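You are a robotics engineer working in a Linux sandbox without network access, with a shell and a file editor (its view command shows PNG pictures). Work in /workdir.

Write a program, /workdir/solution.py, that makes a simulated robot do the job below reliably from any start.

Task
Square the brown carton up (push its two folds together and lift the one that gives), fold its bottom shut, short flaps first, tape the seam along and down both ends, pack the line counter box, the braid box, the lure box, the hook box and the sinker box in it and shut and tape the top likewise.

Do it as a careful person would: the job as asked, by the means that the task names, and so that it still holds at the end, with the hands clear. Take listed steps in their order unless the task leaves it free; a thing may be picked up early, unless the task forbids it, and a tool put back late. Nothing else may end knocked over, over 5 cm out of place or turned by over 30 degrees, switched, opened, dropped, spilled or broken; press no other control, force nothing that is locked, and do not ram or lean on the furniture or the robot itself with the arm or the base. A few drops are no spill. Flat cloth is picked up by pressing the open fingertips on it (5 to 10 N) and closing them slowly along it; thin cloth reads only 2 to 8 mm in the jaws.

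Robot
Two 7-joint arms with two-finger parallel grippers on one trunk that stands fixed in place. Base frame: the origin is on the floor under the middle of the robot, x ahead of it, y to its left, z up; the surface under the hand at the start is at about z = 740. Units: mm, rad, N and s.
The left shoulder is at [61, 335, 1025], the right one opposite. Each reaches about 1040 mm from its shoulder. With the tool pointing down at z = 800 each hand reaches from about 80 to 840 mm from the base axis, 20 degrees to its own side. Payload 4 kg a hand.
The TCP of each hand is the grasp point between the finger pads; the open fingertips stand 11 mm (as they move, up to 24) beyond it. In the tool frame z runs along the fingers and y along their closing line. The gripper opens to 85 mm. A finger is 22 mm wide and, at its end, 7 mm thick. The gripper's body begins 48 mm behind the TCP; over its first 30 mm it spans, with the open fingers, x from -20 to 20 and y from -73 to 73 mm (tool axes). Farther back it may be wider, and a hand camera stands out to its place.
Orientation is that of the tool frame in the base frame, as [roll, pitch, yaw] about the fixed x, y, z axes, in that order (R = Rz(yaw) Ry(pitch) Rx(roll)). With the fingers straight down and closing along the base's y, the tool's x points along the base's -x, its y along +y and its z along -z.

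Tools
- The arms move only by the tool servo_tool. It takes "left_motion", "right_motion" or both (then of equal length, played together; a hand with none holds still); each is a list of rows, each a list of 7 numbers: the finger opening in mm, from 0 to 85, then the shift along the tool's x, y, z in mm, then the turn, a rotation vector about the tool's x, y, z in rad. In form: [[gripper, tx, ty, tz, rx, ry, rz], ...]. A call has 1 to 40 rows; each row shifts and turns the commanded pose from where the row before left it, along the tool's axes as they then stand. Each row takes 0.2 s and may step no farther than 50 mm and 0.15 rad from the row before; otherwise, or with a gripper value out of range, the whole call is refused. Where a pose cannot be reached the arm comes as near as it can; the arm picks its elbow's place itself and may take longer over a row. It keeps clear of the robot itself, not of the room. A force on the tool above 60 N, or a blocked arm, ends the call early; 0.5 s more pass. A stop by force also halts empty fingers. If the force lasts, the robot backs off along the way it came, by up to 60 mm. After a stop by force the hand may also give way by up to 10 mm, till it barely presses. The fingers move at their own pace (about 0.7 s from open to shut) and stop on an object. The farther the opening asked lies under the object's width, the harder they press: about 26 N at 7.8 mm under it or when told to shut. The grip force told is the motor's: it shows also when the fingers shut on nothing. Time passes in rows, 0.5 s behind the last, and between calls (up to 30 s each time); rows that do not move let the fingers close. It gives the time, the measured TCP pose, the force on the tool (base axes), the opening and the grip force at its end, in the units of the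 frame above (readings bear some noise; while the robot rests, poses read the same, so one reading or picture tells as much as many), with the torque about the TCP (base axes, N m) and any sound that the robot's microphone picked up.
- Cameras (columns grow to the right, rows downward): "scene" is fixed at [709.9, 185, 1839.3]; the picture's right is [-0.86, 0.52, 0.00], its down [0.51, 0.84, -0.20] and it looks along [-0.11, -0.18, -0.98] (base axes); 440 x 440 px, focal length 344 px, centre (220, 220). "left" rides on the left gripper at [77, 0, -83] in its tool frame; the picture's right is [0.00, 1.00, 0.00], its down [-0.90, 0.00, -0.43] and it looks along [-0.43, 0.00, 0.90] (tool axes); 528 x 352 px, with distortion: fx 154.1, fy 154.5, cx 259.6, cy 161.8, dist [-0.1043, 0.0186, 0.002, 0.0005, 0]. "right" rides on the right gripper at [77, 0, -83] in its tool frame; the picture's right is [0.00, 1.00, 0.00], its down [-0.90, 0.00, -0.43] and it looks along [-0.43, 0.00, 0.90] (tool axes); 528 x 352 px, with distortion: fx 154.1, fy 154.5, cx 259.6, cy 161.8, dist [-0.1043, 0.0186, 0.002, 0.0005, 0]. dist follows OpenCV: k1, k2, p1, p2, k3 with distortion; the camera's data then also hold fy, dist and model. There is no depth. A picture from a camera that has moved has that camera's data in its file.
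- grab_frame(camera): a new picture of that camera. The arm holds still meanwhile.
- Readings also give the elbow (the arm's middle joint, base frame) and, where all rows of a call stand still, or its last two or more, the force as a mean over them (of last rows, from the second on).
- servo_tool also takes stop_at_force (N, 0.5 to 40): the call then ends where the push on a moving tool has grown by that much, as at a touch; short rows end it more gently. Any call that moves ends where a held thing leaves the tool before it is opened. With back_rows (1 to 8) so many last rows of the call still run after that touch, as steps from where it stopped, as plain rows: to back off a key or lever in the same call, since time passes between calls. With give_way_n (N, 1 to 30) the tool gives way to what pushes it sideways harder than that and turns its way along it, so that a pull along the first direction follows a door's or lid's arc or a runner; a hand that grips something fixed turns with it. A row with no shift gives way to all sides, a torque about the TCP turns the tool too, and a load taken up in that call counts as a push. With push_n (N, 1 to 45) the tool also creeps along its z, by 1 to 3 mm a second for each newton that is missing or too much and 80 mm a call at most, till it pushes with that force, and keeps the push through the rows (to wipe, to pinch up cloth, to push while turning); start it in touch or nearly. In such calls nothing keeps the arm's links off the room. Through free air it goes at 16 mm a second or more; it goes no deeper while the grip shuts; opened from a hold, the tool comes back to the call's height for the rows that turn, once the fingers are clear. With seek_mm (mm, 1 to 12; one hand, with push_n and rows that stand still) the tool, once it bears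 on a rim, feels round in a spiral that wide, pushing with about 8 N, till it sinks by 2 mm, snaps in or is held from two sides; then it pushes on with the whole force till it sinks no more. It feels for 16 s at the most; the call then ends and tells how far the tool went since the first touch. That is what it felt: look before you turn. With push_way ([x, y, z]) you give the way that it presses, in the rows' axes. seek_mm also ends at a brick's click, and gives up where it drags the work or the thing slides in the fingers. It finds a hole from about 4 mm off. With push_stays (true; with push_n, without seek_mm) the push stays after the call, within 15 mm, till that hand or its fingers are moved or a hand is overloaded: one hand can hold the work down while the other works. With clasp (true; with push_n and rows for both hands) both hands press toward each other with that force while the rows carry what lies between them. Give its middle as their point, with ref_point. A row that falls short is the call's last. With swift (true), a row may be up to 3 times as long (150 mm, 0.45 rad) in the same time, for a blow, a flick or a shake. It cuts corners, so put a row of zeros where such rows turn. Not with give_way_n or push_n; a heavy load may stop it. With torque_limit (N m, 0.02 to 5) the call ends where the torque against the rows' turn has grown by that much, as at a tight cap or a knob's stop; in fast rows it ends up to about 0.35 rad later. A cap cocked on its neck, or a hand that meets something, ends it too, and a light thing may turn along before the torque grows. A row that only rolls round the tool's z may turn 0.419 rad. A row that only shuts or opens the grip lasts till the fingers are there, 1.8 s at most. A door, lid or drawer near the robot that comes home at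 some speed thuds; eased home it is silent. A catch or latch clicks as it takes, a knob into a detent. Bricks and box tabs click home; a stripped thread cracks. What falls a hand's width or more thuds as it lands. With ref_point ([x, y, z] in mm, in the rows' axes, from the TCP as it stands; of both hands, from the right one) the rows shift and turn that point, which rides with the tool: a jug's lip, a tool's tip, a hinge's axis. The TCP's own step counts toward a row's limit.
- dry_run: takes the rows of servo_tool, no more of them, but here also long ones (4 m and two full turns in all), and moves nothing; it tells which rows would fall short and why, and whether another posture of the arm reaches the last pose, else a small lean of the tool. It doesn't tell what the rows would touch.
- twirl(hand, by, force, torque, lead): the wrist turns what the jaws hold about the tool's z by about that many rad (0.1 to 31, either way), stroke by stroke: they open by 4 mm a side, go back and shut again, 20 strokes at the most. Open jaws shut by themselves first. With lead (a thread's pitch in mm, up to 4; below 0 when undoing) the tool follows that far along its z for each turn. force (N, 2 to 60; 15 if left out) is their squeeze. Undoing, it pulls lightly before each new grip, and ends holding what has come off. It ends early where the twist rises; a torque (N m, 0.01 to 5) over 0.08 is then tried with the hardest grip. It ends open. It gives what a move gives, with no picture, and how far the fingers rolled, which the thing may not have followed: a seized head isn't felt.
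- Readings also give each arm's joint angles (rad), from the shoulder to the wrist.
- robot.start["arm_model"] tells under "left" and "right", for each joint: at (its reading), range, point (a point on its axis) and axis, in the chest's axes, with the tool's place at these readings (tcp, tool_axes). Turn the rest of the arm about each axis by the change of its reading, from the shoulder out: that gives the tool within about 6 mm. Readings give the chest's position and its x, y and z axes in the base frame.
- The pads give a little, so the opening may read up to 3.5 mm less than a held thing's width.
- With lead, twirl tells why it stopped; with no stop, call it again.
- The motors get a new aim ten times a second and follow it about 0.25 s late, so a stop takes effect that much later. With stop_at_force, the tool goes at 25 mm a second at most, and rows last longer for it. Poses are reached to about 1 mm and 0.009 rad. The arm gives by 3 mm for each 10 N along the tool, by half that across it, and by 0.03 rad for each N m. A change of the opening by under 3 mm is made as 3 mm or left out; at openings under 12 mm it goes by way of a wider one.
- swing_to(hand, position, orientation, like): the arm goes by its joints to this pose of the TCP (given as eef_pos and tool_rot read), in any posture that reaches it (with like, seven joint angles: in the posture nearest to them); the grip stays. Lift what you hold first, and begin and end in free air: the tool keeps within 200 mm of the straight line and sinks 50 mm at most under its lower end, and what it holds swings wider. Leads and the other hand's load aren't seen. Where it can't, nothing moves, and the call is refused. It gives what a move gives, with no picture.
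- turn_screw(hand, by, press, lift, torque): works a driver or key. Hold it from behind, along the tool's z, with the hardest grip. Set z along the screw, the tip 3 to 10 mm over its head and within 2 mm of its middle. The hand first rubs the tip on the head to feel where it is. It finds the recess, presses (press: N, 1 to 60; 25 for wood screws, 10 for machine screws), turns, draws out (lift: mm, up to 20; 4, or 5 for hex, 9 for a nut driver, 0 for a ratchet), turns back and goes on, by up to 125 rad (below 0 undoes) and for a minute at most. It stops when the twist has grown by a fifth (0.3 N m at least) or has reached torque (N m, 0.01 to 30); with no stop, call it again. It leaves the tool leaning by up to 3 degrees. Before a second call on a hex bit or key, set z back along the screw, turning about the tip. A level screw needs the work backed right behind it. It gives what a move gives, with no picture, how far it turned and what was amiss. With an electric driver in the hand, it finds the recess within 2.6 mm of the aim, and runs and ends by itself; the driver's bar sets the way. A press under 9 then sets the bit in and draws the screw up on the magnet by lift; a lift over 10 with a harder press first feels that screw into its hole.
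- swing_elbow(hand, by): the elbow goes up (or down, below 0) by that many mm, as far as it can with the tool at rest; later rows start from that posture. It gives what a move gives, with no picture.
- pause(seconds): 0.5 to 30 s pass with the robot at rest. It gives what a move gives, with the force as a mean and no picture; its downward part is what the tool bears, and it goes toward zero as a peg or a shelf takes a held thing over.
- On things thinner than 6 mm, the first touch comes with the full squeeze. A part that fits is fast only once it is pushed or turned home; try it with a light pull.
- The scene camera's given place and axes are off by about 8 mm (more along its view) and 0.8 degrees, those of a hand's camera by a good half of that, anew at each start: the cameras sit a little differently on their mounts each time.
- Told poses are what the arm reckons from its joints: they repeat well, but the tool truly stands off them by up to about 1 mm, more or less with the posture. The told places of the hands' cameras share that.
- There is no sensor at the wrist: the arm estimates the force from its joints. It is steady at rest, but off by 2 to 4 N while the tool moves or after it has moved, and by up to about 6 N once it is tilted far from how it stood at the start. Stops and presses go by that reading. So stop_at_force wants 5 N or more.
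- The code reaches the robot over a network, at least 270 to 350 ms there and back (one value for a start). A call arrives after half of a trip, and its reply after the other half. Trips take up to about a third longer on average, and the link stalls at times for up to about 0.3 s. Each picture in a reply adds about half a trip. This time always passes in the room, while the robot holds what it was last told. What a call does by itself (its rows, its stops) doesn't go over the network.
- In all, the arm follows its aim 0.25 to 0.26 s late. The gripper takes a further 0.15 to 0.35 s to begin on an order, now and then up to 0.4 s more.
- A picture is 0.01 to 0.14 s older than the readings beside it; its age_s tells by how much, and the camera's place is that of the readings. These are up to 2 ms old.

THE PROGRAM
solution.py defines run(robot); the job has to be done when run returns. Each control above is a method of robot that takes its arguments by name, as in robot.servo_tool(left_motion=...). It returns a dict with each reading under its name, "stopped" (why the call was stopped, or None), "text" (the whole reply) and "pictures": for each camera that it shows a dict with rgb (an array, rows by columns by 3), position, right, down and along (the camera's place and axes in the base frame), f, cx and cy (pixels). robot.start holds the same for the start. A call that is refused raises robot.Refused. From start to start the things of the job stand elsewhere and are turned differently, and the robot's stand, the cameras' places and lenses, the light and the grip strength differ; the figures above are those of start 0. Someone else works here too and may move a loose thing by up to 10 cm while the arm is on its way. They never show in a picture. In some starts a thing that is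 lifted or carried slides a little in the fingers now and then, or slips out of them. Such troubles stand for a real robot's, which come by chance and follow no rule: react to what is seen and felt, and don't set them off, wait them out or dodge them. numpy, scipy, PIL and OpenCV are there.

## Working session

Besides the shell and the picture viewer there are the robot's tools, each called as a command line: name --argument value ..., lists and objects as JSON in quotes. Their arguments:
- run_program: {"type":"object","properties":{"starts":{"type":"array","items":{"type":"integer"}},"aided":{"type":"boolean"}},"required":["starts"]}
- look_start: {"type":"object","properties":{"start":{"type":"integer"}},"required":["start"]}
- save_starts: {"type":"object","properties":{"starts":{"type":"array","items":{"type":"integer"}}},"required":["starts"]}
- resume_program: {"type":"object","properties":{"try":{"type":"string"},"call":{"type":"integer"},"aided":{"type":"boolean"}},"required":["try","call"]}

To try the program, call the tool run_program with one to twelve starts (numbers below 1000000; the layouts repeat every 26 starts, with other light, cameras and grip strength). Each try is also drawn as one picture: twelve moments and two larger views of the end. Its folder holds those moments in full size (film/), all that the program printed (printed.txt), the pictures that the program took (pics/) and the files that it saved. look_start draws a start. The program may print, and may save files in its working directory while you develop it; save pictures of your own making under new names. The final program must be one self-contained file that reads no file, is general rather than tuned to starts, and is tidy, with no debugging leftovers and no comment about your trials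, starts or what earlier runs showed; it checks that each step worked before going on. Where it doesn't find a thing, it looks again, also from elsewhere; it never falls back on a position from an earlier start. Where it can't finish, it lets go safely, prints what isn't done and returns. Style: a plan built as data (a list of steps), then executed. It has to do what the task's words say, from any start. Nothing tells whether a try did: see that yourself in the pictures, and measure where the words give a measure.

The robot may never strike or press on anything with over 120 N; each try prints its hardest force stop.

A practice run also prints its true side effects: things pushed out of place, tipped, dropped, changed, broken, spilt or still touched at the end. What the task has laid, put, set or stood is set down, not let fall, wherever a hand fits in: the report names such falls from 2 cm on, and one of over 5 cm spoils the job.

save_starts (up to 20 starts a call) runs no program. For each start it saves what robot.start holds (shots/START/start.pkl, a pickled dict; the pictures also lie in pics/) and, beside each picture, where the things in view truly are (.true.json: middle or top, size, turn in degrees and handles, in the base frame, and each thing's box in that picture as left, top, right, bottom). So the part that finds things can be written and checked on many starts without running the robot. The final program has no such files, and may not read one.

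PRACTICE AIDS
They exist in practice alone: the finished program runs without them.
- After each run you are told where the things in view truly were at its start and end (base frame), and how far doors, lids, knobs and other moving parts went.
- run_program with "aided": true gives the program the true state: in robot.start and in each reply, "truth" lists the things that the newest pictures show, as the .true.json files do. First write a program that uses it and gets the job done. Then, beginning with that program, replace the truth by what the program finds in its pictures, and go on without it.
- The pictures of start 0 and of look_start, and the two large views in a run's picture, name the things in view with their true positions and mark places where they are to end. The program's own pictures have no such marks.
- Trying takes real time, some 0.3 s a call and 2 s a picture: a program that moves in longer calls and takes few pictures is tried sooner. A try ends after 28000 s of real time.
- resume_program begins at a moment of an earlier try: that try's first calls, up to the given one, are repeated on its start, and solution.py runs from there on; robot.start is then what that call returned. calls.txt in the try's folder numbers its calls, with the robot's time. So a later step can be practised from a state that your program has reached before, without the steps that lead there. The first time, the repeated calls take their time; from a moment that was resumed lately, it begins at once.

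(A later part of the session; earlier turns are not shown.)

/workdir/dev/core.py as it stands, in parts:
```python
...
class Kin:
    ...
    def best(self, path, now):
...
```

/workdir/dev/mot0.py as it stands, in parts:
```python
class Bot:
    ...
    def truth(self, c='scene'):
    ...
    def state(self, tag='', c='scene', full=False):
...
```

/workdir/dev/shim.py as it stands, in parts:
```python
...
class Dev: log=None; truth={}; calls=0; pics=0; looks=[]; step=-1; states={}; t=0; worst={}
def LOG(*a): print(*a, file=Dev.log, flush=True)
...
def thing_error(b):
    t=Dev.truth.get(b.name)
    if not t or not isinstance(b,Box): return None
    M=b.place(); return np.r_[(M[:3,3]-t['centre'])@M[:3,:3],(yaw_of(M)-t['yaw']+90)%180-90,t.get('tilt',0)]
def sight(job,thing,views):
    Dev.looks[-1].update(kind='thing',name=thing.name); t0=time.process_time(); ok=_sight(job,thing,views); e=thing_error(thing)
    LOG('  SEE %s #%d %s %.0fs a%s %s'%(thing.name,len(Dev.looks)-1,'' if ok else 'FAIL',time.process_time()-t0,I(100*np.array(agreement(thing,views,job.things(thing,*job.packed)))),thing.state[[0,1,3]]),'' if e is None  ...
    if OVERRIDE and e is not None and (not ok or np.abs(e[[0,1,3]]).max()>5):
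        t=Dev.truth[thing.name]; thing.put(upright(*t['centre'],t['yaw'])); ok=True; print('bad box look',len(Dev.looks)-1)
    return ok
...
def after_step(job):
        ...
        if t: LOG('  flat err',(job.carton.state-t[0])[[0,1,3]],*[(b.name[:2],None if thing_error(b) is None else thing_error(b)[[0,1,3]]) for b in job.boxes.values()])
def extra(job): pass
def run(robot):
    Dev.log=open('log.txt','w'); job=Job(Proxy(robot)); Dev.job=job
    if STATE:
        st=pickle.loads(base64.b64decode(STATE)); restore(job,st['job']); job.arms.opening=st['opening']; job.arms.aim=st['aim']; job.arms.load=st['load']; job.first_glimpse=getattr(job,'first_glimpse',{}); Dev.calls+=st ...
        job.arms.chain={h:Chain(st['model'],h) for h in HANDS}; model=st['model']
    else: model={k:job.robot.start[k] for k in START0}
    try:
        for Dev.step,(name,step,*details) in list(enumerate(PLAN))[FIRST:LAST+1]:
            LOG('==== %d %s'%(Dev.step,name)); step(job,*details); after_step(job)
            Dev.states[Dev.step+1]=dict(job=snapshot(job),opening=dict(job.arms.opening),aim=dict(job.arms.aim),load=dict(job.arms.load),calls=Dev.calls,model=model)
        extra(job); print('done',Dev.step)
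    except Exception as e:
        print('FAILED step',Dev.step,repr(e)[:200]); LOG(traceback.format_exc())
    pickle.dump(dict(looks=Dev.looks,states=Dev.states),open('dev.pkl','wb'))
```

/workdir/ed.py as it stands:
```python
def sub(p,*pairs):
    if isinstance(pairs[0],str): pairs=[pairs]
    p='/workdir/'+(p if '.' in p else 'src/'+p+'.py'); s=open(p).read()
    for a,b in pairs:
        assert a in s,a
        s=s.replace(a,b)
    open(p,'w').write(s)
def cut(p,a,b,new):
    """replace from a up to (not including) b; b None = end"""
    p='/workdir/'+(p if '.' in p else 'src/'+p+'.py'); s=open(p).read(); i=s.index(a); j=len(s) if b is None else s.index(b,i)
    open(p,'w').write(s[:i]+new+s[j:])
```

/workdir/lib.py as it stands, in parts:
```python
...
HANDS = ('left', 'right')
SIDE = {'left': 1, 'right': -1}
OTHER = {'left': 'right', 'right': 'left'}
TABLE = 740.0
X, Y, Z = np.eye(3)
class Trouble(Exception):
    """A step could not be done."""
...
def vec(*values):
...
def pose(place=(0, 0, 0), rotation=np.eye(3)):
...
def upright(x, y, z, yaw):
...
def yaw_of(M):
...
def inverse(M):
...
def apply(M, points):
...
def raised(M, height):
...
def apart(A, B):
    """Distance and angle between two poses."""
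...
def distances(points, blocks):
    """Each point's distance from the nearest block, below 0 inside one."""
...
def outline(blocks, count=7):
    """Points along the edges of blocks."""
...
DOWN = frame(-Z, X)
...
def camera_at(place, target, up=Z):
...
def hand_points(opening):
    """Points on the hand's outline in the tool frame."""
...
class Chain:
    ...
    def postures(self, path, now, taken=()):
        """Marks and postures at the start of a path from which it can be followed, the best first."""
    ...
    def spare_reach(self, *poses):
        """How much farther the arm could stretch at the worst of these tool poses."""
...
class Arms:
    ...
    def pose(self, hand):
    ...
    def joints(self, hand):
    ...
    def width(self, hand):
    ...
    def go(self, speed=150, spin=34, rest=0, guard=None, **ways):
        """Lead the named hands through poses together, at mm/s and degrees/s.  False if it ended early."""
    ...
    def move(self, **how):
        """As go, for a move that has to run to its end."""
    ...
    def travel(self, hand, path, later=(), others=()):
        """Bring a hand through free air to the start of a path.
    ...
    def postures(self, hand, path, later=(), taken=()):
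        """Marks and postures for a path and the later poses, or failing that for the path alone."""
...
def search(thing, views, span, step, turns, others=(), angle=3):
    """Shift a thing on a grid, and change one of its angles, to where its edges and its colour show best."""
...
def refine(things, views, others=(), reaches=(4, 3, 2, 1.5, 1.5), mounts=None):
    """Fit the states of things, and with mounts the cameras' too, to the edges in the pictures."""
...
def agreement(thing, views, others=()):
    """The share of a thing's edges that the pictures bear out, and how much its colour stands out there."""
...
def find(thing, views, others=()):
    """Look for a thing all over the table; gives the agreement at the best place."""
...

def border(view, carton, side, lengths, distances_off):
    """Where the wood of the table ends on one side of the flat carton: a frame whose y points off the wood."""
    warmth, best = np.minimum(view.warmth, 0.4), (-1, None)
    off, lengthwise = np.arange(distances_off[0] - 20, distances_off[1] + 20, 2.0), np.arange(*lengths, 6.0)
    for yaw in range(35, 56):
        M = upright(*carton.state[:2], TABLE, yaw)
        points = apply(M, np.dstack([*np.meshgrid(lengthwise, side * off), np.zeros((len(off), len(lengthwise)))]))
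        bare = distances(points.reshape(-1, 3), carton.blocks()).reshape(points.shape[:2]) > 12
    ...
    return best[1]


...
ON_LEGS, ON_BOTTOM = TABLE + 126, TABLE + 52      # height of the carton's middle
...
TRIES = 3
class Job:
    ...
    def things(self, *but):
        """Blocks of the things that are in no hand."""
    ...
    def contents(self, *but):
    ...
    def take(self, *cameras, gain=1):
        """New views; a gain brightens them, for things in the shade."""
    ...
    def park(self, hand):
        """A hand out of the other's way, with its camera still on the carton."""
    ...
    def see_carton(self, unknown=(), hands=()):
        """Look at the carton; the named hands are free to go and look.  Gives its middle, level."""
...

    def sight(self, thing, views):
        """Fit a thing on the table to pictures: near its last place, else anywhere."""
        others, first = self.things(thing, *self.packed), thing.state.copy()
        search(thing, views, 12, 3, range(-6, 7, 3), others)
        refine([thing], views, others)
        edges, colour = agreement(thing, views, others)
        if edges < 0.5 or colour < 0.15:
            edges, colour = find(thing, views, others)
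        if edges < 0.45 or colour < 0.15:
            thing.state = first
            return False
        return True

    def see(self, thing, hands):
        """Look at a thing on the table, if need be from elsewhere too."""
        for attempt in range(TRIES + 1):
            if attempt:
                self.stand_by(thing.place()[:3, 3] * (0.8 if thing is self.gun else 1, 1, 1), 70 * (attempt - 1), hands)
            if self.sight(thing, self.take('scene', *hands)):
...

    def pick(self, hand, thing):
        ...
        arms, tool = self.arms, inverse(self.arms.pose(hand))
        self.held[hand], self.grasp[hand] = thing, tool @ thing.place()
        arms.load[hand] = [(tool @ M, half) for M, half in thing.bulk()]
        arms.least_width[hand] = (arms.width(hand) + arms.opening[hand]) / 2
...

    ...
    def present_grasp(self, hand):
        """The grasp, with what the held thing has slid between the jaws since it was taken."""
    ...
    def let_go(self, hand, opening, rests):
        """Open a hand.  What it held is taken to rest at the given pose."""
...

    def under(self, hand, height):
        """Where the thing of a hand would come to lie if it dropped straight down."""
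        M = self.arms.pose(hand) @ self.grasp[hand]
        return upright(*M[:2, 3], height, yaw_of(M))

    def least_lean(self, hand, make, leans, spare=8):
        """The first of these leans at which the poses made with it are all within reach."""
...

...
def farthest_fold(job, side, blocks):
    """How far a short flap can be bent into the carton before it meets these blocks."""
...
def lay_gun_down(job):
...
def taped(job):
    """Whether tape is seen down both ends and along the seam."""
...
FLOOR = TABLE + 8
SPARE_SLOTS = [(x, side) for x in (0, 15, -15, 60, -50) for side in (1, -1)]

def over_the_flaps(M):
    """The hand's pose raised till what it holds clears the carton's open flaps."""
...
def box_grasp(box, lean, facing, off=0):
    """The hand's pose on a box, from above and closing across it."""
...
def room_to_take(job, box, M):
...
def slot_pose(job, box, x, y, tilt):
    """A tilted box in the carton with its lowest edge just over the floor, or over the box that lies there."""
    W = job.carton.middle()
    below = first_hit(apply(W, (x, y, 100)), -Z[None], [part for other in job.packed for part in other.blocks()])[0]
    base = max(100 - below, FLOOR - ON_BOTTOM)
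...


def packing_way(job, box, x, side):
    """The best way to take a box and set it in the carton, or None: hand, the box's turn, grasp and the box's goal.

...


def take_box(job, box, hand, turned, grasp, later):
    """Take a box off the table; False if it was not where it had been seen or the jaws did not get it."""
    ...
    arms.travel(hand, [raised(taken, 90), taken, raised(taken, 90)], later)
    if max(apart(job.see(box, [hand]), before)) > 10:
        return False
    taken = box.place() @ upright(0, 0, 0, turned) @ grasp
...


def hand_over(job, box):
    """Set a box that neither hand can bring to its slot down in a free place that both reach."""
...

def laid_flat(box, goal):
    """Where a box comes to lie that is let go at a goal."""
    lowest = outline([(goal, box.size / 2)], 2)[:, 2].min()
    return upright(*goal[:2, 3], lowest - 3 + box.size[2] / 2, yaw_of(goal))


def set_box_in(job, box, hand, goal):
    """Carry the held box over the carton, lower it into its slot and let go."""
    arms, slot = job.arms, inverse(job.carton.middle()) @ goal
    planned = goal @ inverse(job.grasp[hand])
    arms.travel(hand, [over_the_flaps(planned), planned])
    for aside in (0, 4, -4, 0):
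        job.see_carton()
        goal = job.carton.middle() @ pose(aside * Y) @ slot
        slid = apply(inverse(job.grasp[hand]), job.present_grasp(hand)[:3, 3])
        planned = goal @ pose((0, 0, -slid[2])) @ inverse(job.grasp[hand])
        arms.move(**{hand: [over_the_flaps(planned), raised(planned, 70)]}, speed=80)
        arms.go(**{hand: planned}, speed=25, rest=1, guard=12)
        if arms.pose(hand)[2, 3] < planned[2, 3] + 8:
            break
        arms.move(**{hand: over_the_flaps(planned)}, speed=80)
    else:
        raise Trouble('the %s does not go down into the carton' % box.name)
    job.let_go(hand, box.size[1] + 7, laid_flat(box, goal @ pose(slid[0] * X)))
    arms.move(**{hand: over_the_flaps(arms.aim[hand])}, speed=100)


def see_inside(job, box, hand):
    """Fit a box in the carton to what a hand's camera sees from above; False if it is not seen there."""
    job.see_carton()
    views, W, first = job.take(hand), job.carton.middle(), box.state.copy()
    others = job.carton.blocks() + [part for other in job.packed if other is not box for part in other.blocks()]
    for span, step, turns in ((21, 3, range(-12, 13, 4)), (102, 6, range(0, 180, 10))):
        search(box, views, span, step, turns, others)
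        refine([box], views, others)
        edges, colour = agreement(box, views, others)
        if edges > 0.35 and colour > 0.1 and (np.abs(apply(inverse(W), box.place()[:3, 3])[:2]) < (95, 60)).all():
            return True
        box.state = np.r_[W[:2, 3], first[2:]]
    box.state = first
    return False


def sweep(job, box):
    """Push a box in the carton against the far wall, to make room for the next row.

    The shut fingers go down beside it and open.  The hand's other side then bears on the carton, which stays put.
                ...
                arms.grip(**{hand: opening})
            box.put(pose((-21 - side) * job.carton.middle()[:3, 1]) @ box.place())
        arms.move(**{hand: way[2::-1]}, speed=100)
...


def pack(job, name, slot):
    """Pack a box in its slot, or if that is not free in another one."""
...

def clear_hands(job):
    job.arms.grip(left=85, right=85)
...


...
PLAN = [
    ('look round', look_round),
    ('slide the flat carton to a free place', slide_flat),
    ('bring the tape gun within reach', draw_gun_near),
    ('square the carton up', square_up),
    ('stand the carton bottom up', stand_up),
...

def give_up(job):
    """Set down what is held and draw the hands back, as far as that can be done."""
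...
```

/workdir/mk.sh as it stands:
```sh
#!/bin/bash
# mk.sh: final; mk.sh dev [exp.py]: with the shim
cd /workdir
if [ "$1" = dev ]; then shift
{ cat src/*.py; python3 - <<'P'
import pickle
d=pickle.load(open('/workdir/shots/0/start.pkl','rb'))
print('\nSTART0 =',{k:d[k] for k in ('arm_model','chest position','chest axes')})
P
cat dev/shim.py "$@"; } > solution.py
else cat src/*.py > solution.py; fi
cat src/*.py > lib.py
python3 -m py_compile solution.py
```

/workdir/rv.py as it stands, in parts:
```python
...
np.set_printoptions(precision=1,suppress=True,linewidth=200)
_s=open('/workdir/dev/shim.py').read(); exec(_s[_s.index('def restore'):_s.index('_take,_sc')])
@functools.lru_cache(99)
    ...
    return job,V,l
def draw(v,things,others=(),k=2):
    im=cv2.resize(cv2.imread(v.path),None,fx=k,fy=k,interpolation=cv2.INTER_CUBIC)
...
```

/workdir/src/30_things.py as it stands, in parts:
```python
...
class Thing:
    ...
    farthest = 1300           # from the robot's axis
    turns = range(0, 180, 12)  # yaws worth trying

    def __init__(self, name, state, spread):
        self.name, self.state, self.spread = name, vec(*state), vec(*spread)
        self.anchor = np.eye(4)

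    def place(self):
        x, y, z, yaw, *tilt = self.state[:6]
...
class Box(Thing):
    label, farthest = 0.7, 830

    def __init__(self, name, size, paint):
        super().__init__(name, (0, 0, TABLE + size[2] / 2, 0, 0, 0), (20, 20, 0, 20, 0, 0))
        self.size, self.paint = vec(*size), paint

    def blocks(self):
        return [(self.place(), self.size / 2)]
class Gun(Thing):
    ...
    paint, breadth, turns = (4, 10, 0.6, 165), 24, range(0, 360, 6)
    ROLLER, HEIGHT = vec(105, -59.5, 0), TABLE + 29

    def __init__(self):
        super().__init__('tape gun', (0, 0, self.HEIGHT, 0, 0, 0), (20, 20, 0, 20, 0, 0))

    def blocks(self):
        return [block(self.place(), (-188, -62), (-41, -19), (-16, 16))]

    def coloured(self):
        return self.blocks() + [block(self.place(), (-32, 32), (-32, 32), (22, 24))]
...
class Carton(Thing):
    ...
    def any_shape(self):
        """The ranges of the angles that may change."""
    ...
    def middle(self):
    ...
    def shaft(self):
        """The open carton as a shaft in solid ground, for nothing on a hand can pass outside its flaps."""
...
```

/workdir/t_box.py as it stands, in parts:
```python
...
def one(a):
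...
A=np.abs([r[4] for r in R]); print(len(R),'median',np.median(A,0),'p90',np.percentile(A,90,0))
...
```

View /workdir/v.png

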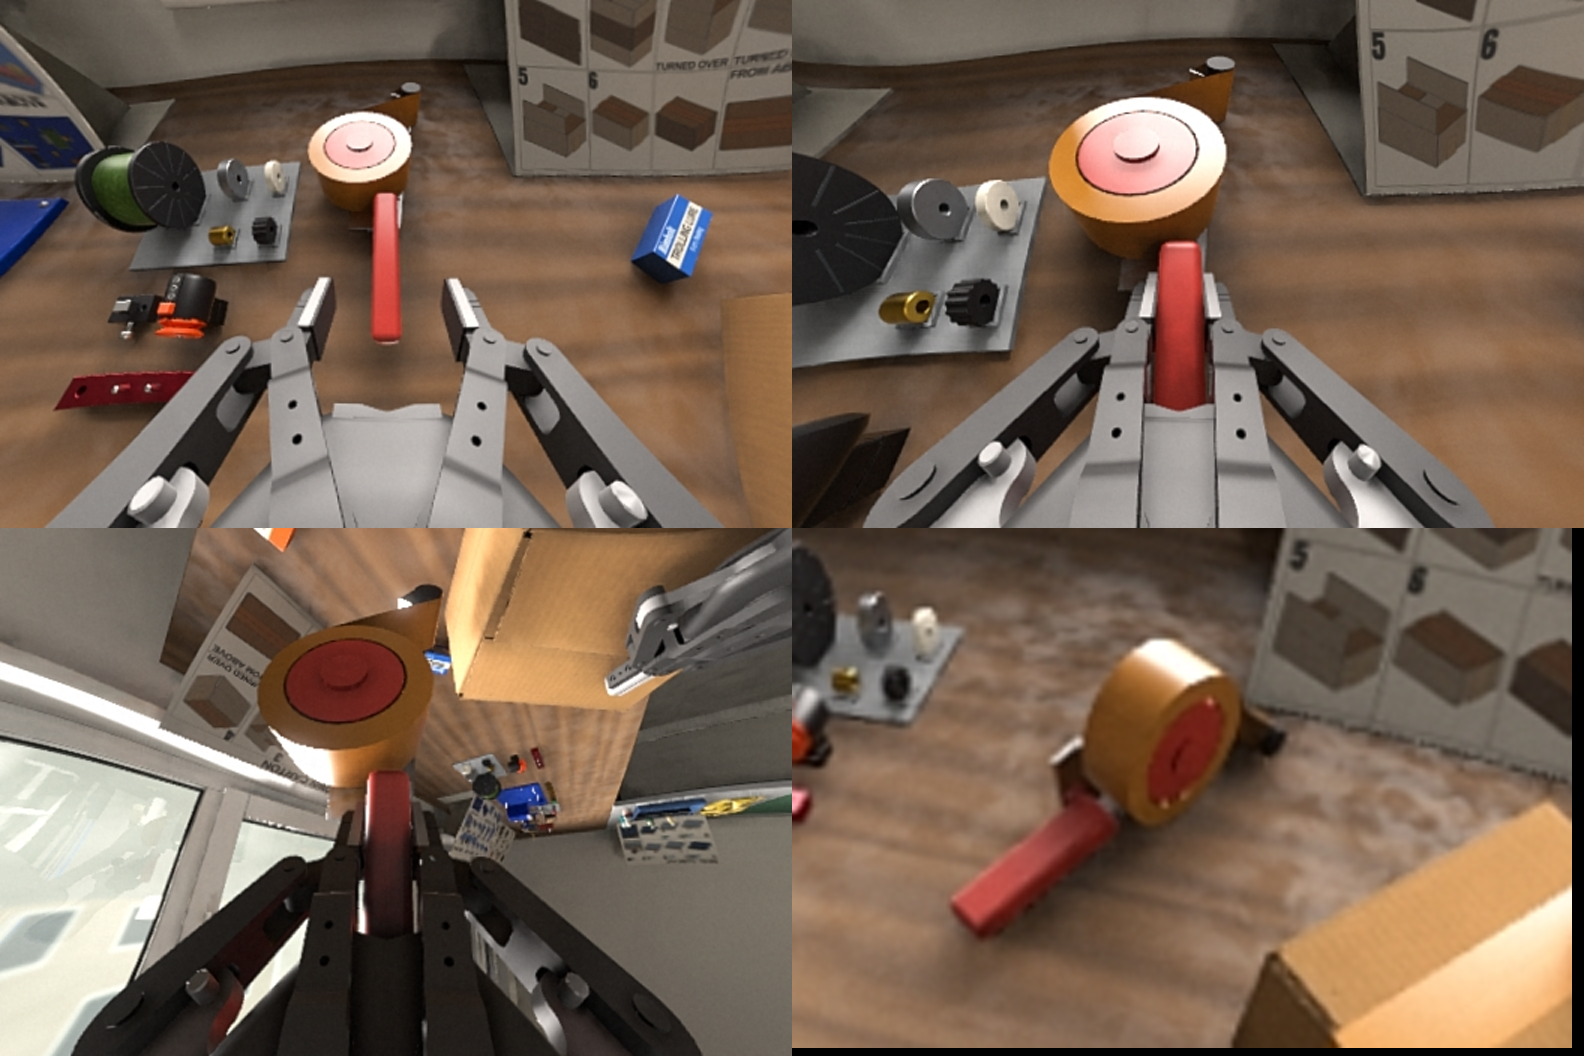

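```bash
cd /workdir
python - <<'E'
from ed import *
sub('30_things','''    turns = range(0, 180, 12)  # yaws worth trying

    def __init__(self, name, state, spread):
        self.name, self.state, self.spread = name, vec(*state), vec(*spread)
        self.anchor = np.eye(4)
''','''    turns = range(0, 180, 12)  # yaws worth trying
    attitudes = 1             # in how many ways it can come to lie after a fall

    def __init__(self, name, state, spread):
        self.name, self.state, self.spread = name, vec(*state), vec(*spread)
        self.anchor, self.attitude, self.fallen = np.eye(4), 0, False
''')
sub('30_things','''    label, farthest = 0.7, 830

    def __init__(self, name, size, paint):
        super().__init__(name, (0, 0, TABLE + size[2] / 2, 0, 0, 0), (20, 20, 0, 20, 0, 0))
        self.size, self.paint = vec(*size), paint

''','''    label, farthest, attitudes = 0.7, 830, 3

    def __init__(self, name, measures, paint):
        super().__init__(name, (0,) * 6, (20, 20, 0, 20, 0, 0))
        self.measures, self.paint = vec(*measures), paint
        self.lie(0, TABLE)

    def lie(self, attitude, base):
        """Take it to lie flat, on its side or on its end."""
        self.attitude, self.size = attitude, self.measures[[[0, 1, 2], [0, 2, 1], [1, 2, 0]][attitude]]
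        self.state[2] = base + self.size[2] / 2

''')
sub('30_things','''    ROLLER, HEIGHT = vec(105, -59.5, 0), TABLE + 29

    def __init__(self):
        super().__init__('tape gun', (0, 0, self.HEIGHT, 0, 0, 0), (20, 20, 0, 20, 0, 0))

''','''    ROLLER, HEIGHT = vec(105, -59.5, 0), TABLE + 29

    def __init__(self):
        super().__init__('tape gun', (0, 0, self.HEIGHT, 0, 0, 0), (20, 20, 0, 20, 0, 0))

    def lie(self, attitude, base):
        self.attitude = attitude

''')
sub('40_sight','''def border(''','''def best_attitude(thing, fit, bases):
    """Fit a thing that fell in each way in which it may lie on these heights; gives the agreement of the best."""
    first, fits = thing.state.copy(), []
    for attitude, base in itertools.product(range(thing.attitudes), bases):
        thing.state = first.copy()
        thing.lie(attitude, base)
        fits.append((fit(), attitude, base, thing.state))
    marks, attitude, base, thing.state = max(fits, key=lambda entry: 2 * entry[0][0] + entry[0][1])
    thing.lie(attitude, base)
    return marks


def border(''')
cut('50_job','    def sight(self','    def see(self','''    def sight(self, thing, views):
        """Fit a thing on the table to pictures: near its last place, else anywhere."""
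        others, first, attitude = self.things(thing, *self.packed), thing.state.copy(), thing.attitude
        if thing.fallen:
            edges, colour = best_attitude(thing, lambda: find(thing, views, others), [TABLE])
        else:
            search(thing, views, 12, 3, range(-6, 7, 3), others)
            refine([thing], views, others)
            edges, colour = agreement(thing, views, others)
            if edges < 0.5 or colour < 0.15:
                edges, colour = find(thing, views, others)
        if edges < 0.45 or colour < 0.15:
            thing.lie(attitude, TABLE)
            thing.state = first
            return False
        return True

''')
sub('50_job','''        self.held[hand], self.grasp[hand] = thing, tool @ thing.place()
''','''        self.held[hand], self.grasp[hand], thing.fallen = thing, tool @ thing.place(), False
''')
cut('50_job','    def under(','    def least_lean','''    def under(self, hand, height):
        """Where the thing of a hand would come to lie if it dropped straight down."""
        M = self.arms.pose(hand) @ self.grasp[hand]
        return upright(*M[:2, 3], height, yaw_of(M))

''')
sub('80_pack','SPARE_SLOTS = [(x, side) for x in (0, 15, -15, 60, -50) for side in (1, -1)]','SPARE_SLOTS = [(x, side) for x in (60, -60, 0, -15, 15, 70, -70, -35, 35) for side in (1, -1)]')
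sub('80_pack',"-Z[None], [part for other in job.packed for part in other.blocks()])[0]","-Z[None], job.contents())[0]")
cut('80_pack','def packing_way','def take_box','''def laid_flat(box, goal):
    """Where a box comes to lie that is let go at a goal."""
    lowest = outline([(goal, box.size / 2)], 2)[:, 2].min()
    return upright(*goal[:2, 3], lowest - 3 + box.size[2] / 2, yaw_of(goal))


def under_the_flaps(job, box, goal):
    """Whether a box at this goal leaves the flaps room to be folded."""
    laid = [(laid_flat(box, goal), box.size / 2)]
    return outline(laid, 2)[:, 2].max() < ON_BOTTOM + 30 + 12 * (box.attitude == 2) and \\
        min(farthest_fold(job, side, laid) for side in (1, -1)) > 108


def ways_in(job, box, x, side):
    """Marks, grasps and goals with which a box goes into a slot.

    The hand is nearly as wide as the carton, so it has to tilt to bring the box near the long wall on that side.
    """
    inside, ways = job.carton.shaft() + job.contents(), []
    for tilt in (15, 11, 7, 3):
        goals = [slot_pose(job, box, x, side * (y + 1.3 * tilt), side * tilt) for y in range(0, 15, 2)]
        goals = [goal for goal in goals if under_the_flaps(job, box, goal)]
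        holds = itertools.product(range(-20, 21, 5), (1, -1), {0, -12 * np.sign(round(x / 60))})
        for lean, facing, off in holds if goals else ():
            grasp = box_grasp(box, lean, facing, off)
            shape = np.vstack([apply(grasp, hand_points(box.size[1] + 7)), outline([(pose(3 * Z), box.size / 2)], 9)])
            rooms = distances(np.vstack([apply(M, shape) for M in goals]), inside).reshape(len(goals), -1).min(axis=1)
            if rooms.max() > 0:
                ways.append((3 * min(rooms.max(), 5) + tilt - abs(lean) / 10 - abs(off) / 6, grasp, goals[rooms.argmax()]))
    return ways


def packing_way(job, box, ways):
    """The best of these ways in for which a hand can take the box, or None: hand, the box's turn, grasp and goal."""
    chains, whole = job.arms.chain, []
    for (mark, grasp, goal), turned in itertools.product(ways, (0, 180)):
        taken = box.place() @ upright(0, 0, 0, turned) @ grasp
        free = room_to_take(job, box, taken)
        path = [raised(taken, 90), taken, raised(taken, 90), over_the_flaps(goal @ grasp), goal @ grasp]
        for hand in HANDS:
            reach = chains[hand].spare_reach(*path)
            if free > -6 and reach > 0:
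                whole.append((mark + 2 * min(free, 8) + min(reach, 30) / 3, path, (hand, turned, grasp, goal)))
    whole.sort(key=lambda way: -way[0])
    return next((way for _, path, way in whole[:12] if chains[way[0]].postures(path, job.arms.joints(way[0]))), None)


''')
sub('80_pack',"    if max(apart(job.see(box, [hand]), before)) > 10:\n","    if max(apart(job.see(box, [hand]), before)) > 10 or box.size[1] != width:\n")
cut('80_pack','''def laid_flat(box, goal):
    """Where a box comes to lie that is let go at a goal."""
    lowest = outline([(goal, box.size / 2)], 2)[:, 2].min()
    return upright(*goal[:2, 3], lowest - 3 + box.size[2] / 2, yaw_of(goal))


def set_box_in''','def sweep','''def set_box_in(job, box, hand, goal):
    """Carry the held box over the carton, lower it into its slot and let go."""
    arms, slot = job.arms, inverse(job.carton.middle()) @ goal
    planned = goal @ inverse(job.grasp[hand])
    arms.travel(hand, [over_the_flaps(planned), planned])
    for aside in (0, 4, -4, 0):
        job.see_carton()
        goal = job.carton.middle() @ pose(aside * Y) @ slot
        slid = apply(inverse(job.grasp[hand]), job.present_grasp(hand)[:3, 3])
        planned = goal @ pose(-slid * (np.abs(slid) > 6)) @ inverse(job.grasp[hand])
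        arms.move(**{hand: [over_the_flaps(planned), raised(planned, 70)]}, speed=80)
        arms.go(**{hand: planned}, speed=25, rest=1, guard=12)
        if arms.pose(hand)[2, 3] < planned[2, 3] + 12:
            break
        arms.move(**{hand: over_the_flaps(planned)}, speed=80)
    else:
        raise Trouble('the %s does not go down into the carton' % box.name)
    job.let_go(hand, box.size[1] + 7, laid_flat(box, goal))
    arms.move(**{hand: over_the_flaps(arms.aim[hand])}, speed=100)


def see_inside(job, box, hand):
    """Fit a box in the carton to what a hand's camera sees from above; False if it is not seen there."""
    job.see_carton()
    views, W, first, attitude = job.take(hand, gain=2.5), job.carton.middle(), box.state.copy(), box.attitude
    others = job.carton.blocks() + job.contents(box)

    def fit(span, step, turns):
        search(box, views, span, step, turns, others)
        refine([box], views, others)
        inside = (np.abs(apply(inverse(W), box.place()[:3, 3])[:2]) < (100, 65)).all()
        return np.array(agreement(box, views, others)) * inside

    if not box.fallen and (fit(21, 3, range(-12, 13, 4)) > (0.4, 0.1)).all():
        return True
    box.state[:2] = W[:2, 3]
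    bases = {FLOOR, *(round(M[2, 3] + half[2]) for M, half in job.contents(box))}
    edges, colour = best_attitude(box, lambda: fit(102, 6, range(0, 180, 10)), bases)
    if edges + colour > 0.55 and colour > 0.12:
        return True
    box.lie(attitude, FLOOR)
    box.state = first
    return False


''')
cut('80_pack','def pack(','def clear_hands','''def fell_in(job, box, hand):
    """After a box has slipped out of a hand: whether it has fallen into the carton."""
    arms = job.arms
    job.let_go(hand, box.size[1] + 7, job.under(hand, TABLE + box.size[2] / 2))
    box.fallen = True
    if arms.aim[hand][2, 3] < ON_BOTTOM + 180:
        arms.move(**{hand: over_the_flaps(arms.aim[hand])}, speed=100)
    W = job.see_carton(hands=HANDS)
    if job.sight(box, job.take()):
        return False
    hand = max(HANDS, key=lambda hand: arms.chain[hand].spare_reach(raised(W, 200) @ pose(rotation=DOWN)))
    job.park(OTHER[hand])
    arms.opening[hand] = 85
    arms.travel(hand, [W @ camera_at(vec(SIDE[hand] * 20, 0, 300), vec(0, 0, -40), -SIDE[hand] * X)])
    return see_inside(job, box, hand)


def pack(job, name, slot):
    """Pack a box in its slot, or if that is not free in another one."""
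    box, handed_over = job.boxes[name], False
    slots = [(slot[0] + shift, slot[1]) for shift in (0, 6, -6, 12, -12)] + SPARE_SLOTS
    for _ in range(3 * TRIES):
        if box in job.packed:
            return sweep(job, box) if slot[1] < 0 else None
        job.see_carton()
        job.see(box, HANDS)
        free = itertools.islice(filter(None, (ways_in(job, box, *slot) for slot in slots)), None if handed_over else 2)
        way = next(filter(None, (packing_way(job, box, ways) for ways in free)), None)
        try:
            if way is None:
                handed_over = True
                hand_over(job, box)
                continue
            hand, turned, grasp, goal = way
            if take_box(job, box, hand, turned, grasp, [over_the_flaps(goal @ grasp), goal @ grasp]):
                set_box_in(job, box, hand, goal)
                job.packed.append(box)
                if not see_inside(job, box, hand):
                    job.packed.remove(box)
                    box.lie(box.attitude, TABLE)
                    box.fallen = True
        except Lost:
            if fell_in(job, box, *job.held):
                job.packed.append(box)
    raise Trouble('the %s cannot be packed' % name)


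''')
E
grep -n "def laid_flat" src/*
```

```text
src/80_pack.py:32:def laid_flat(box, goal):
```

```bash
cd /workdir && python - <<'E'
from ed import *
cut('80_pack','def fell_in','def pack(','''def look_in(job, box):
    """Look for a box in the carton from straight above."""
    arms, W = job.arms, job.carton.middle()
    eyes = {hand: W @ camera_at(vec(-20 * SIDE[hand], 0, 300), vec(0, 0, -40), -SIDE[hand] * X) for hand in HANDS}
    hand = max(HANDS, key=lambda hand: arms.chain[hand].spare_reach(eyes[hand]))
    job.park(OTHER[hand])
    arms.opening[hand] = 85
    arms.travel(hand, [eyes[hand]])
    return see_inside(job, box, hand)


def fell_in(job, box, hand):
    """After a box has slipped out of a hand: whether it has fallen into the carton."""
    job.let_go(hand, box.size[1] + 7, job.under(hand, TABLE + box.size[2] / 2))
    box.fallen = True
    job.arms.go(**{hand: over_the_flaps(job.arms.aim[hand])}, speed=100)
    job.see_carton(hands=HANDS)
    return not job.sight(box, job.take()) and look_in(job, box)


''')
sub('80_pack','''                if not see_inside(job, box, hand):
                    job.packed.remove(box)
                    box.lie(box.attitude, TABLE)
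                    box.fallen = True
''','''                if not see_inside(job, box, hand) and not look_in(job, box):
                    print('The %s was set down in the carton, but does not show there.' % name)
''')
sub('80_pack',"pose((-21 - side)","pose((-23 - side)")
sub('80_pack','''    if edges + colour > 0.55 and colour > 0.12:
        return True
''','''    if edges + colour > 0.55 and colour > 0.12:
        box.fallen = False
        return True
''')
cut('90_plan','def give_up',None,'''def withdraw(job):
    """Set down what is held, draw the hands back and see how the carton stands, as far as all that can be done."""
    arms = job.arms
    for hand in HANDS:
        with contextlib.suppress(Trouble, job.robot.Refused):
            if job.held.get(hand) is job.gun:
                lay_gun_down(job)
        with contextlib.suppress(Trouble, job.robot.Refused):
            if hand in job.held:
                arms.go(**{hand: raised(arms.aim[hand], TABLE - arms.aim[hand][2, 3])}, speed=25, guard=8)
        with contextlib.suppress(Trouble, job.robot.Refused):
            if hand in job.held:
                job.held[hand].fallen = True
                job.let_go(hand, min(arms.width(hand) + 10, 85), job.under(hand, job.held[hand].state[2]))
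            arms.go(**{hand: arms.aim[hand] @ pose((0, 0, -80))}, speed=25, guard=15)
            job.park(hand)
    if job.gun_home is not None:
        with contextlib.suppress(Trouble, job.robot.Refused):
            job.see_carton(job.carton.any_shape(), HANDS)


def carry_out(job, name, step, *details):
    """Do one step of the plan, if need be afresh; False if it cannot be done."""
    for _ in range(TRIES):
        try:
            step(job, *details)
            return True
        except (Trouble, job.robot.Refused) as trouble:
            print('Could not %s: %s.' % (name, trouble))
            withdraw(job)
    return False


def run(robot):
    job = Job(robot)
    for number, entry in enumerate(PLAN):
        if not carry_out(job, *entry):
            print('Not done: %s.' % '; '.join(name for name, *_ in PLAN[number:]))
            return
    print('The carton is packed and taped.')
''')
sub('dev/shim.py',"LOG('==== %d %s'%(Dev.step,name)); step(job,*details); after_step(job)","""LOG('==== %d %s'%(Dev.step,name))
            if not carry_out(job,name,logged(step),*details): raise Trouble('not done')
            after_step(job)""")
sub('dev/shim.py',"def extra(job): pass","""def extra(job): pass
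def logged(step):
    def f(*a):
        try: return step(*a)
        except Exception as e: LOG('  TROUBLE',repr(e),[x.name for x in traceback.extract_tb(e.__traceback__)]); raise
    return f""")
sub('dev/shim.py',"t=Dev.truth.get(b.name)\n","t=Dev.truth.get(b.name,Dev.truth.get('red '+b.name))\n    if t and isinstance(b,Gun): return np.r_[(apply(b.place(),[(-125,-30,0)])[0]-t['handles'][0])@b.place()[:3,:3],(b.state[3]-t['yaw']+180)%360-180,t['tilt']]\n")
sub('dev/shim.py',"LOG('  SEE %s #%d %s %.0fs a%s %s'%(thing.name,","LOG('  SEE %s #%d %s %.0fs a%s %s'%(thing.name+(' att%d'%thing.attitude if thing.fallen or thing.attitude else ''),")
sub('rv.py',"def draw(","def draw(")
E
./mk.sh dev; cat fake.py | head -60; cat all.sh
```

```text
import sys,time,pickle,traceback
import lib, tools
from lib import *
np.set_printoptions(precision=0,suppress=True,linewidth=200)
L=pickle.load(open('layouts.pkl','rb'))
class Refused(Exception): pass
class Fake:
    Refused=Refused
    def __init__(s,n):
        s.start=tools.start(n); s.ch={h:Chain(s.start,h) for h in HANDS}; s.q={h:np.array(s.start[h+'_joint angles']) for h in HANDS}; s.g=dict.fromkeys(HANDS,85.); s.notes={}; s.n=0; s.sw=0
        s.M={h:s.ch[h].forward(s.q[h])[0] for h in HANDS}; s.job=None
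    def reply(s,text=''):
        r=dict(stopped=None,text=text)
        for h in HANDS:
            M=s.M[h]; g=s.g[h]
            if g==0 and h=='left' and (s.job.held.get(h) is s.job.gun or (M[2,3]<790 and np.linalg.norm(M[:3,3]-s.job.gun.place()[:3,3])<200 and M[2,2]>-0.8)): g=22.4
            if g==0 and h=='left' and s.step==4: g=3.6
            if g in (48,34,40) : g+=3.2
            r.update({h+'_eef_pos':M[:3,3].copy(),h+'_tool_rot':Rotation.from_matrix(M[:3,:3]).as_euler('xyz'),h+'_joint angles':s.q[h],h+'_force':[0,0,0],h+'_grip_width':g})
        return r
    def low(s,key,v):
        who=[x for x in traceback.extract_stack() if x.filename.endswith('lib.py') and x.name not in ('go','move','grip','travel','glide','swing','wait','roll','squeeze')][-1]
        k=(s.step,who.name,key); s.notes[k]=min(v,s.notes.get(k,999))
    def check(s,h):
        j=s.job
        if j.gun_home is None: return
        M,P,_=s.ch[h].forward(s.q[h]); hp=apply(s.M[h],hand_points(s.g[h])); arm=np.vstack([np.linspace(P[2],P[3],4),np.linspace(P[3],P[5],7)])
        busy=[t for t in j.boxes.values() if np.linalg.norm(t.place()[:3,3]-M[:3,3])<60 and s.step>8]+([j.gun] if np.linalg.norm(j.gun.place()[:3,3]-M[:3,3])<230 and M[2,2]>-0.8 else [])
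        B=j.things(j.carton,*busy,*j.packed)+j.obstacles()[2:3]
        v=distances(hp,B).min()
        if v<2: s.low(h[0]+' hand-thing',v)
        if hp[:,2].min()<741: s.low(h[0]+' table',hp[:,2].min()-740)
        v=min(distances(arm,j.obstacles()).min()-48,distances(hp[-80:],j.things() if not j.carton.lying and not 8<=s.step<=8 else B).min()+5)
        if v<2: s.low(h[0]+' arm-thing',v)
        o=HANDS[1-HANDS.index(h)]; Po=s.ch[o].forward(s.q[o])[1]; Mo=s.M[o]
        OB=[rod(Po[1],Po[3],48),rod(Po[3],Po[5],42),block(Mo,(-38,38),(-38,38),(-345,-80)),block(Mo,(-56,99),(-22,22),(-116,-80)),block(Mo,(-18,18),(-65,65),(-85,-20))]
        pts=np.vstack([hp,apply(s.M[h],outline(j.arms.load[h],4))])
        v=min(distances(pts,OB).min(),distances(arm,OB).min()-45)
        if v<6: s.low('arm-arm',v)
        if v<-3 and len(sys.argv)<3: print('   arm-arm',h,M[:3,3],100*s.q[h],100*s.q[o],distances(pts,OB).min(),distances(arm,OB).argmin(),[distances(arm,[b]).min().round() for b in OB])
    def play(s,k,real):
        s.n+=1; q=dict(s.q); M=dict(s.M); n=len(next(v for a,v in k.items() if a.endswith('_motion')))
        for i in range(n):
            for h in HANDS:
                if h+'_motion' in k:
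                    r=k[h+'_motion'][i]; N=M[h]@pose(r[1:4],from_rotvec(r[4:]))
                    if real: assert np.linalg.norm(r[1:4])<=50.01 and np.linalg.norm(r[4:])<=0.1501
                    t=s.ch[h].follow([M[h],N],q[h])
                    if t is None:
                        if real: s.low(h[0]+' REACH',s.ch[h].spare_reach(N)); len(sys.argv)<3 and print('  reach',s.step,i,n,N[:3,3],100*q[h])
                        return 'would fall short: row out of reach'
                    q[h],M[h]=t[-1],N
                    if real:
                        s.q[h],s.M[h],s.g[h]=q[h],N,r[0]
                        if i%3==0 or i==n-1: s.check(h)
        return 'heard: snap'
    def servo_tool(s,**k): return s.reply(s.play(k,True))
    def dry_run(s,**k): return dict(text=s.play(k,False))
    def pause(s,seconds): return s.reply()
    def swing_to(s,hand,position,orientation,like):
export OMP_NUM_THREADS=1; cat src/*.py > lib.py
(python fake.py 0 1 2 3 4 5 6 7 8 9 10 11 12 > /tmp/a.txt &  python fake.py 13 14 15 16 17 18 19 20 21 22 23 24 25 > /tmp/b.txt; wait); cat /tmp/a.txt /tmp/b.txt | cut -c1-220
```

```bash
cd /workdir && sed -n 60,140p fake.py
```

```text
    def swing_to(s,hand,position,orientation,like):
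        ch=s.ch[hand]; P=np.array([ch.forward(q)[0][:3,3] for q in np.linspace(s.q[hand],like,15)]); a,b=P[0],P[-1]; t=np.clip((P-a)@(b-a)/((b-a)@(b-a)+1e-6),0,1)
        if np.linalg.norm(P-a-t[:,None]*(b-a),axis=1).max()>200 or P[:,2].min()<min(a[2],b[2])-50: raise Refused('x')
        s.sw+=1; s.q[hand]=np.array(like); s.M[hand]=pose(position,Rotation.from_euler('xyz',orientation).as_matrix()); return s.reply()
def sight_carton(job,views,unknown):
    return True
Job.take=lambda job,*c:[0,0]; Job.sight_carton=sight_carton; Job.sight=lambda *a:True
Job.glimpse=lambda *a: None; lib.see_inside=lambda *a: True
lib.tape_shows=lambda *a:1
LOGS=[]; _pw=lib.packing_way
def pw(job,box,*a):
    w=_pw(job,box,*a)
    if w is None: LOGS.append('NONE')
    else:
        H=inverse(job.carton.middle())@w[3]; LOGS.append('%s%.0f/%.0f'%(w[0][0],np.degrees(np.arcsin(H[2,1])),np.degrees(np.arcsin(w[2][0,2]))))
    return w
lib.packing_way=pw
_travel=Arms.travel
def travel(a,hand,path,later=(),**k):
    try: _travel(a,hand,path,later,**k)
    except Trouble:
        if len(sys.argv)<6:
            import rv; np.set_printoptions(precision=0); ch=a.chain[hand]; P=ch.postures(path,a.joints(hand),a.body(OTHER[hand])); print('  spare',[round(ch.spare_reach(M)) for M in path],'postures',len(P),'carton',job.carton.state[[0,1,3]],'gun',job.gun.state[[0,1,3]],job.gun_home[:2,3])
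            for _,q in P[:2]: print('  ',100*q,end=' '); rv.rooms(job,hand,[q])
            if hasattr(f,'pre'): print('  before',f.pre)
            start,goal=a.aim[hand],path[0]; top=max(start[2,3],goal[2,3]); print('  now',start[:3,3],100*a.joints(hand),'turn',apart(start,goal))
            for extra in (None,0,100):
                via=[] if extra is None else [a.aloft(hand,M,top+extra-M[2,3]) for M in (start,goal)]
                lead=ch.follow([start]+via+[goal],a.joints(hand)); print('  ',extra,end=' '); rv.rooms(job,hand,lead[::2]) if lead is not None else print('no follow')
        raise
    f.pre=(100*a.joints(hand),a.aim[hand][:3,3]); t=a.chain[hand].follow(path,a.joints(hand)); ch=a.chain[hand]
    r=-1 if t is None else np.minimum(t-ch.low,ch.high-t).min(0)
    if np.min(r)<0.05: f.low('limit q%d'%(np.argmin(r)+1),100*np.min(r))
Arms.travel=travel
for n in map(int,sys.argv[1:]):
    t0=time.time(); f=Fake(n); job=f.job=Job(f); l=L[n]; f.step=0; info=[]; tight=[]
    job.stand_by(vec(600,60,780))
    job.carton.put(upright(*l['o'],744,l['yaw'])@pose((185,0,0))); job.gun.put(upright(*l['hub'][:2],769,l['hub'][2])); job.gun_home=job.gun.place()
    for k,b in job.boxes.items():
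        c,y,_=l['boxes'].get(k,((300,0),0,0)); b.put(upright(*c,b.state[2],y))
    job.box_places=[b.place()[:2,3] for b in job.boxes.values()]
    job.edge=upright(*l['edge'][0],740,l['edge'][1]); job.leaflet=upright(*l['leaf'][0],740,l['leaf'][1]+180)
    job.leaflet=job.leaflet@pose((apply(inverse(job.leaflet),job.gun.place()[:3,3])[0]+130,0,0))
    try:
        for f.step,(name,step,*d) in list(enumerate(PLAN))[1:]:
            c0=job.carton.state[[0,1,3]].copy(); g0=job.gun.state[[0,1,3]].copy(); step(job,*d)
            if f.step==1: info.append('slide %s r%.0f'%(job.carton.state[[0,1,3]]-c0,room_to_square(job,flat_frame(job.carton),outline(job.things(job.carton),9))))
            if f.step==2: info.append('gun %s'%((job.gun.state[[0,1,3]]-g0+180)%360-180))
            if f.step in (4,8): info.append('%s'%job.carton.state[[0,1,3]]); tight.append('%s'%job.carton.state[[0,1,3]]+' '.join('%d:%.0f'%(k,v) for k,v in enumerate(job.dbg) if v<0))
    except Trouble as e: info.append('TROUBLE %d %s in %s'%(f.step,e,[x.name+':%d'%x.lineno for x in traceback.extract_tb(e.__traceback__)][1:-1]))
    print(n,*LOGS,end=' '); LOGS.clear()
    print(*tight,*(info if len(sys.argv)<5 else [x for x in info if 'TROUBLE' in x]),'sw',f.sw,'%.0fs'%(time.time()-t0),*['%d %s %s %.0f;'%(*k,v) for k,v in f.notes.items()],flush=True)
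```

```bash
cd /workdir && sed -i 's/^Job.take=lambda job,\*c:/Job.take=lambda job,*c,**k:/' fake.py && time bash all.sh
```

```text
0 r-15/0 l-11/-5 l15/-5 l15/10 l15/0 [600. 140. 110.]2:-1 [620. 160. 110.] sw 23 27s 7 run_tape limit q7 3; 7 lay_gun_down limit q1 3;
1 r-15/0 l-11/0 l11/-10 l15/0 l15/-15 [620.  70.  90.] [630.  90.  95.] sw 21 21s
2 r-15/0 l-11/0 l11/-15 r11/20 l15/-20 [640.  70.  90.] [620.  50.  85.] sw 23 22s
3 r-15/0 l-11/0 r15/0 l15/10 l15/0 [520.  90.  95.] [520.  90.  95.] sw 43 29s 9 sweep l REACH 431; 16 run_tape limit q7 3;
4 r-15/0 l-11/0 l15/-5 l15/0 l15/-5 [620.  90.  95.] [620. 110. 100.] sw 29 23s 9 sweep l REACH 346; 15 fold_long_flaps limit q7 3;
5 l-15/0 l-11/5 l15/-5 l15/10 l15/0 [620. 110. 100.] [620. 130. 105.] sw 42 25s
6 r-15/0 l-11/0 l15/-20 l15/10 l15/-5 [620. 140. 105.] [630. 140. 105.] sw 32 22s 9 sweep l REACH 345;
7 r-15/0 r-15/10 l15/-20 l15/0 l15/-10 [630.  90.  95.] [630.  90.  95.] sw 32 22s
8 r-15/0 l-11/0 l15/0 l15/10 l15/-5 [580. 110. 100.] [600. 120. 105.] sw 30 22s 11 take_box limit q7 4; 15 fold_long_flaps limit q7 3; 16 run_tape limit q7 3;
9 r-15/0 l-11/-5 l15/0 l15/10 l15/0 [560. 160. 110.] [600. 170. 110.] sw 22 17s
10 l-15/0 l-15/20 l15/-5 l15/10 l15/0 [610. 130. 105.] [630. 140. 105.] sw 35 21s
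11 r-15/0 r-15/10 l11/-20 l11/0 l11/-20 [630.  40.  85.]0:-9 [640.  60.  85.]0:-17 4:-1 sw 25 22s 3 overbend l table 1; 7 run_tape limit q7 3;
12 r-15/0 r-11/10 l11/-10 r7/20 l15/-15 [650.  90.  95.] [620.  70.  90.] sw 32 21s
13 r-15/0 r-11/10 l11/-10 l15/0 l15/-20 [600.  30.  80.] [620.  70.  90.] sw 33 22s
14 r-15/0 r-15/10 l15/-5 l15/10 l15/0 [580.  90.  95.] [610. 110. 100.] sw 43 23s 9 sweep l REACH 357;
15 r-15/0 r-15/10 l11/-10 l15/0 l15/-10 [630.  90.  95.] [630.  90.  95.] sw 31 23s 3 overbend l table 1;
16 r-15/0 l-11/10 r7/10 l11/0 l15/-20 [600.  30.  80.] [630.  70.  90.] sw 32 24s 16 run_tape limit q7 3;
17 r-15/0 l-11/0 l11/-10 l15/0 l15/-10 [650.  90.  95.] [640. 120. 105.] sw 33 22s 9 sweep l REACH 337;
18 r-15/0 l-11/0 l15/-5 l15/10 l15/0 [600. 120. 105.] [620. 140. 105.] sw 35 22s 7 run_tape limit q7 3; 9 sweep l REACH 354;
19 r-15/0 l-11/10 l11/-15 l11/0 l15/-20 [660.  90.  95.] [630.  70.  90.] sw 31 23s 3 overbend l table 1;
20 r-15/0 l-11/0 l15/-5 l15/10 l15/0 [590.  70.  90.] [600.  90.  95.] sw 25 20s 7 run_tape limit q7 3; 9 sweep l REACH 331;
21 r-15/0 l-11/0 l11/-15 l11/10 l15/-20 [660.  70.  95.]0:-1 [640.  70.  90.]0:-14 sw 37 31s
22 r-15/0 l-11/0 l11/-15 l15/0 l15/-10 [620.  90.  95.] [630.  90.  95.] sw 24 20s
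23 r-15/0 l-11/0 l11/-10 l15/0 l15/-10 [640.  90.  95.] [640. 110. 100.] sw 24 18s 9 sweep l REACH 339;
24 r-15/0 r-11/5 r15/5 r15/15 r15/10 [580.   0.  75.] [600.  10.  75.] sw 27 19s 3 overbend l table 1; 7 run_tape limit q7 3; 16 run_tape limit q7 3;
25 r-15/0 l-11/5 l11/-10 l15/0 l15/-10 [660. 100. 100.] [650. 120. 105.]2:-17 sw 33 26s 3 pop_open r hand-thing -4; 9 sweep l REACH 335; 16 taped r arm-thing -0; 18 clear_hands r arm-thing -0;
real	4m54.469s
user	9m40.718s
sys	0m1.643s
```

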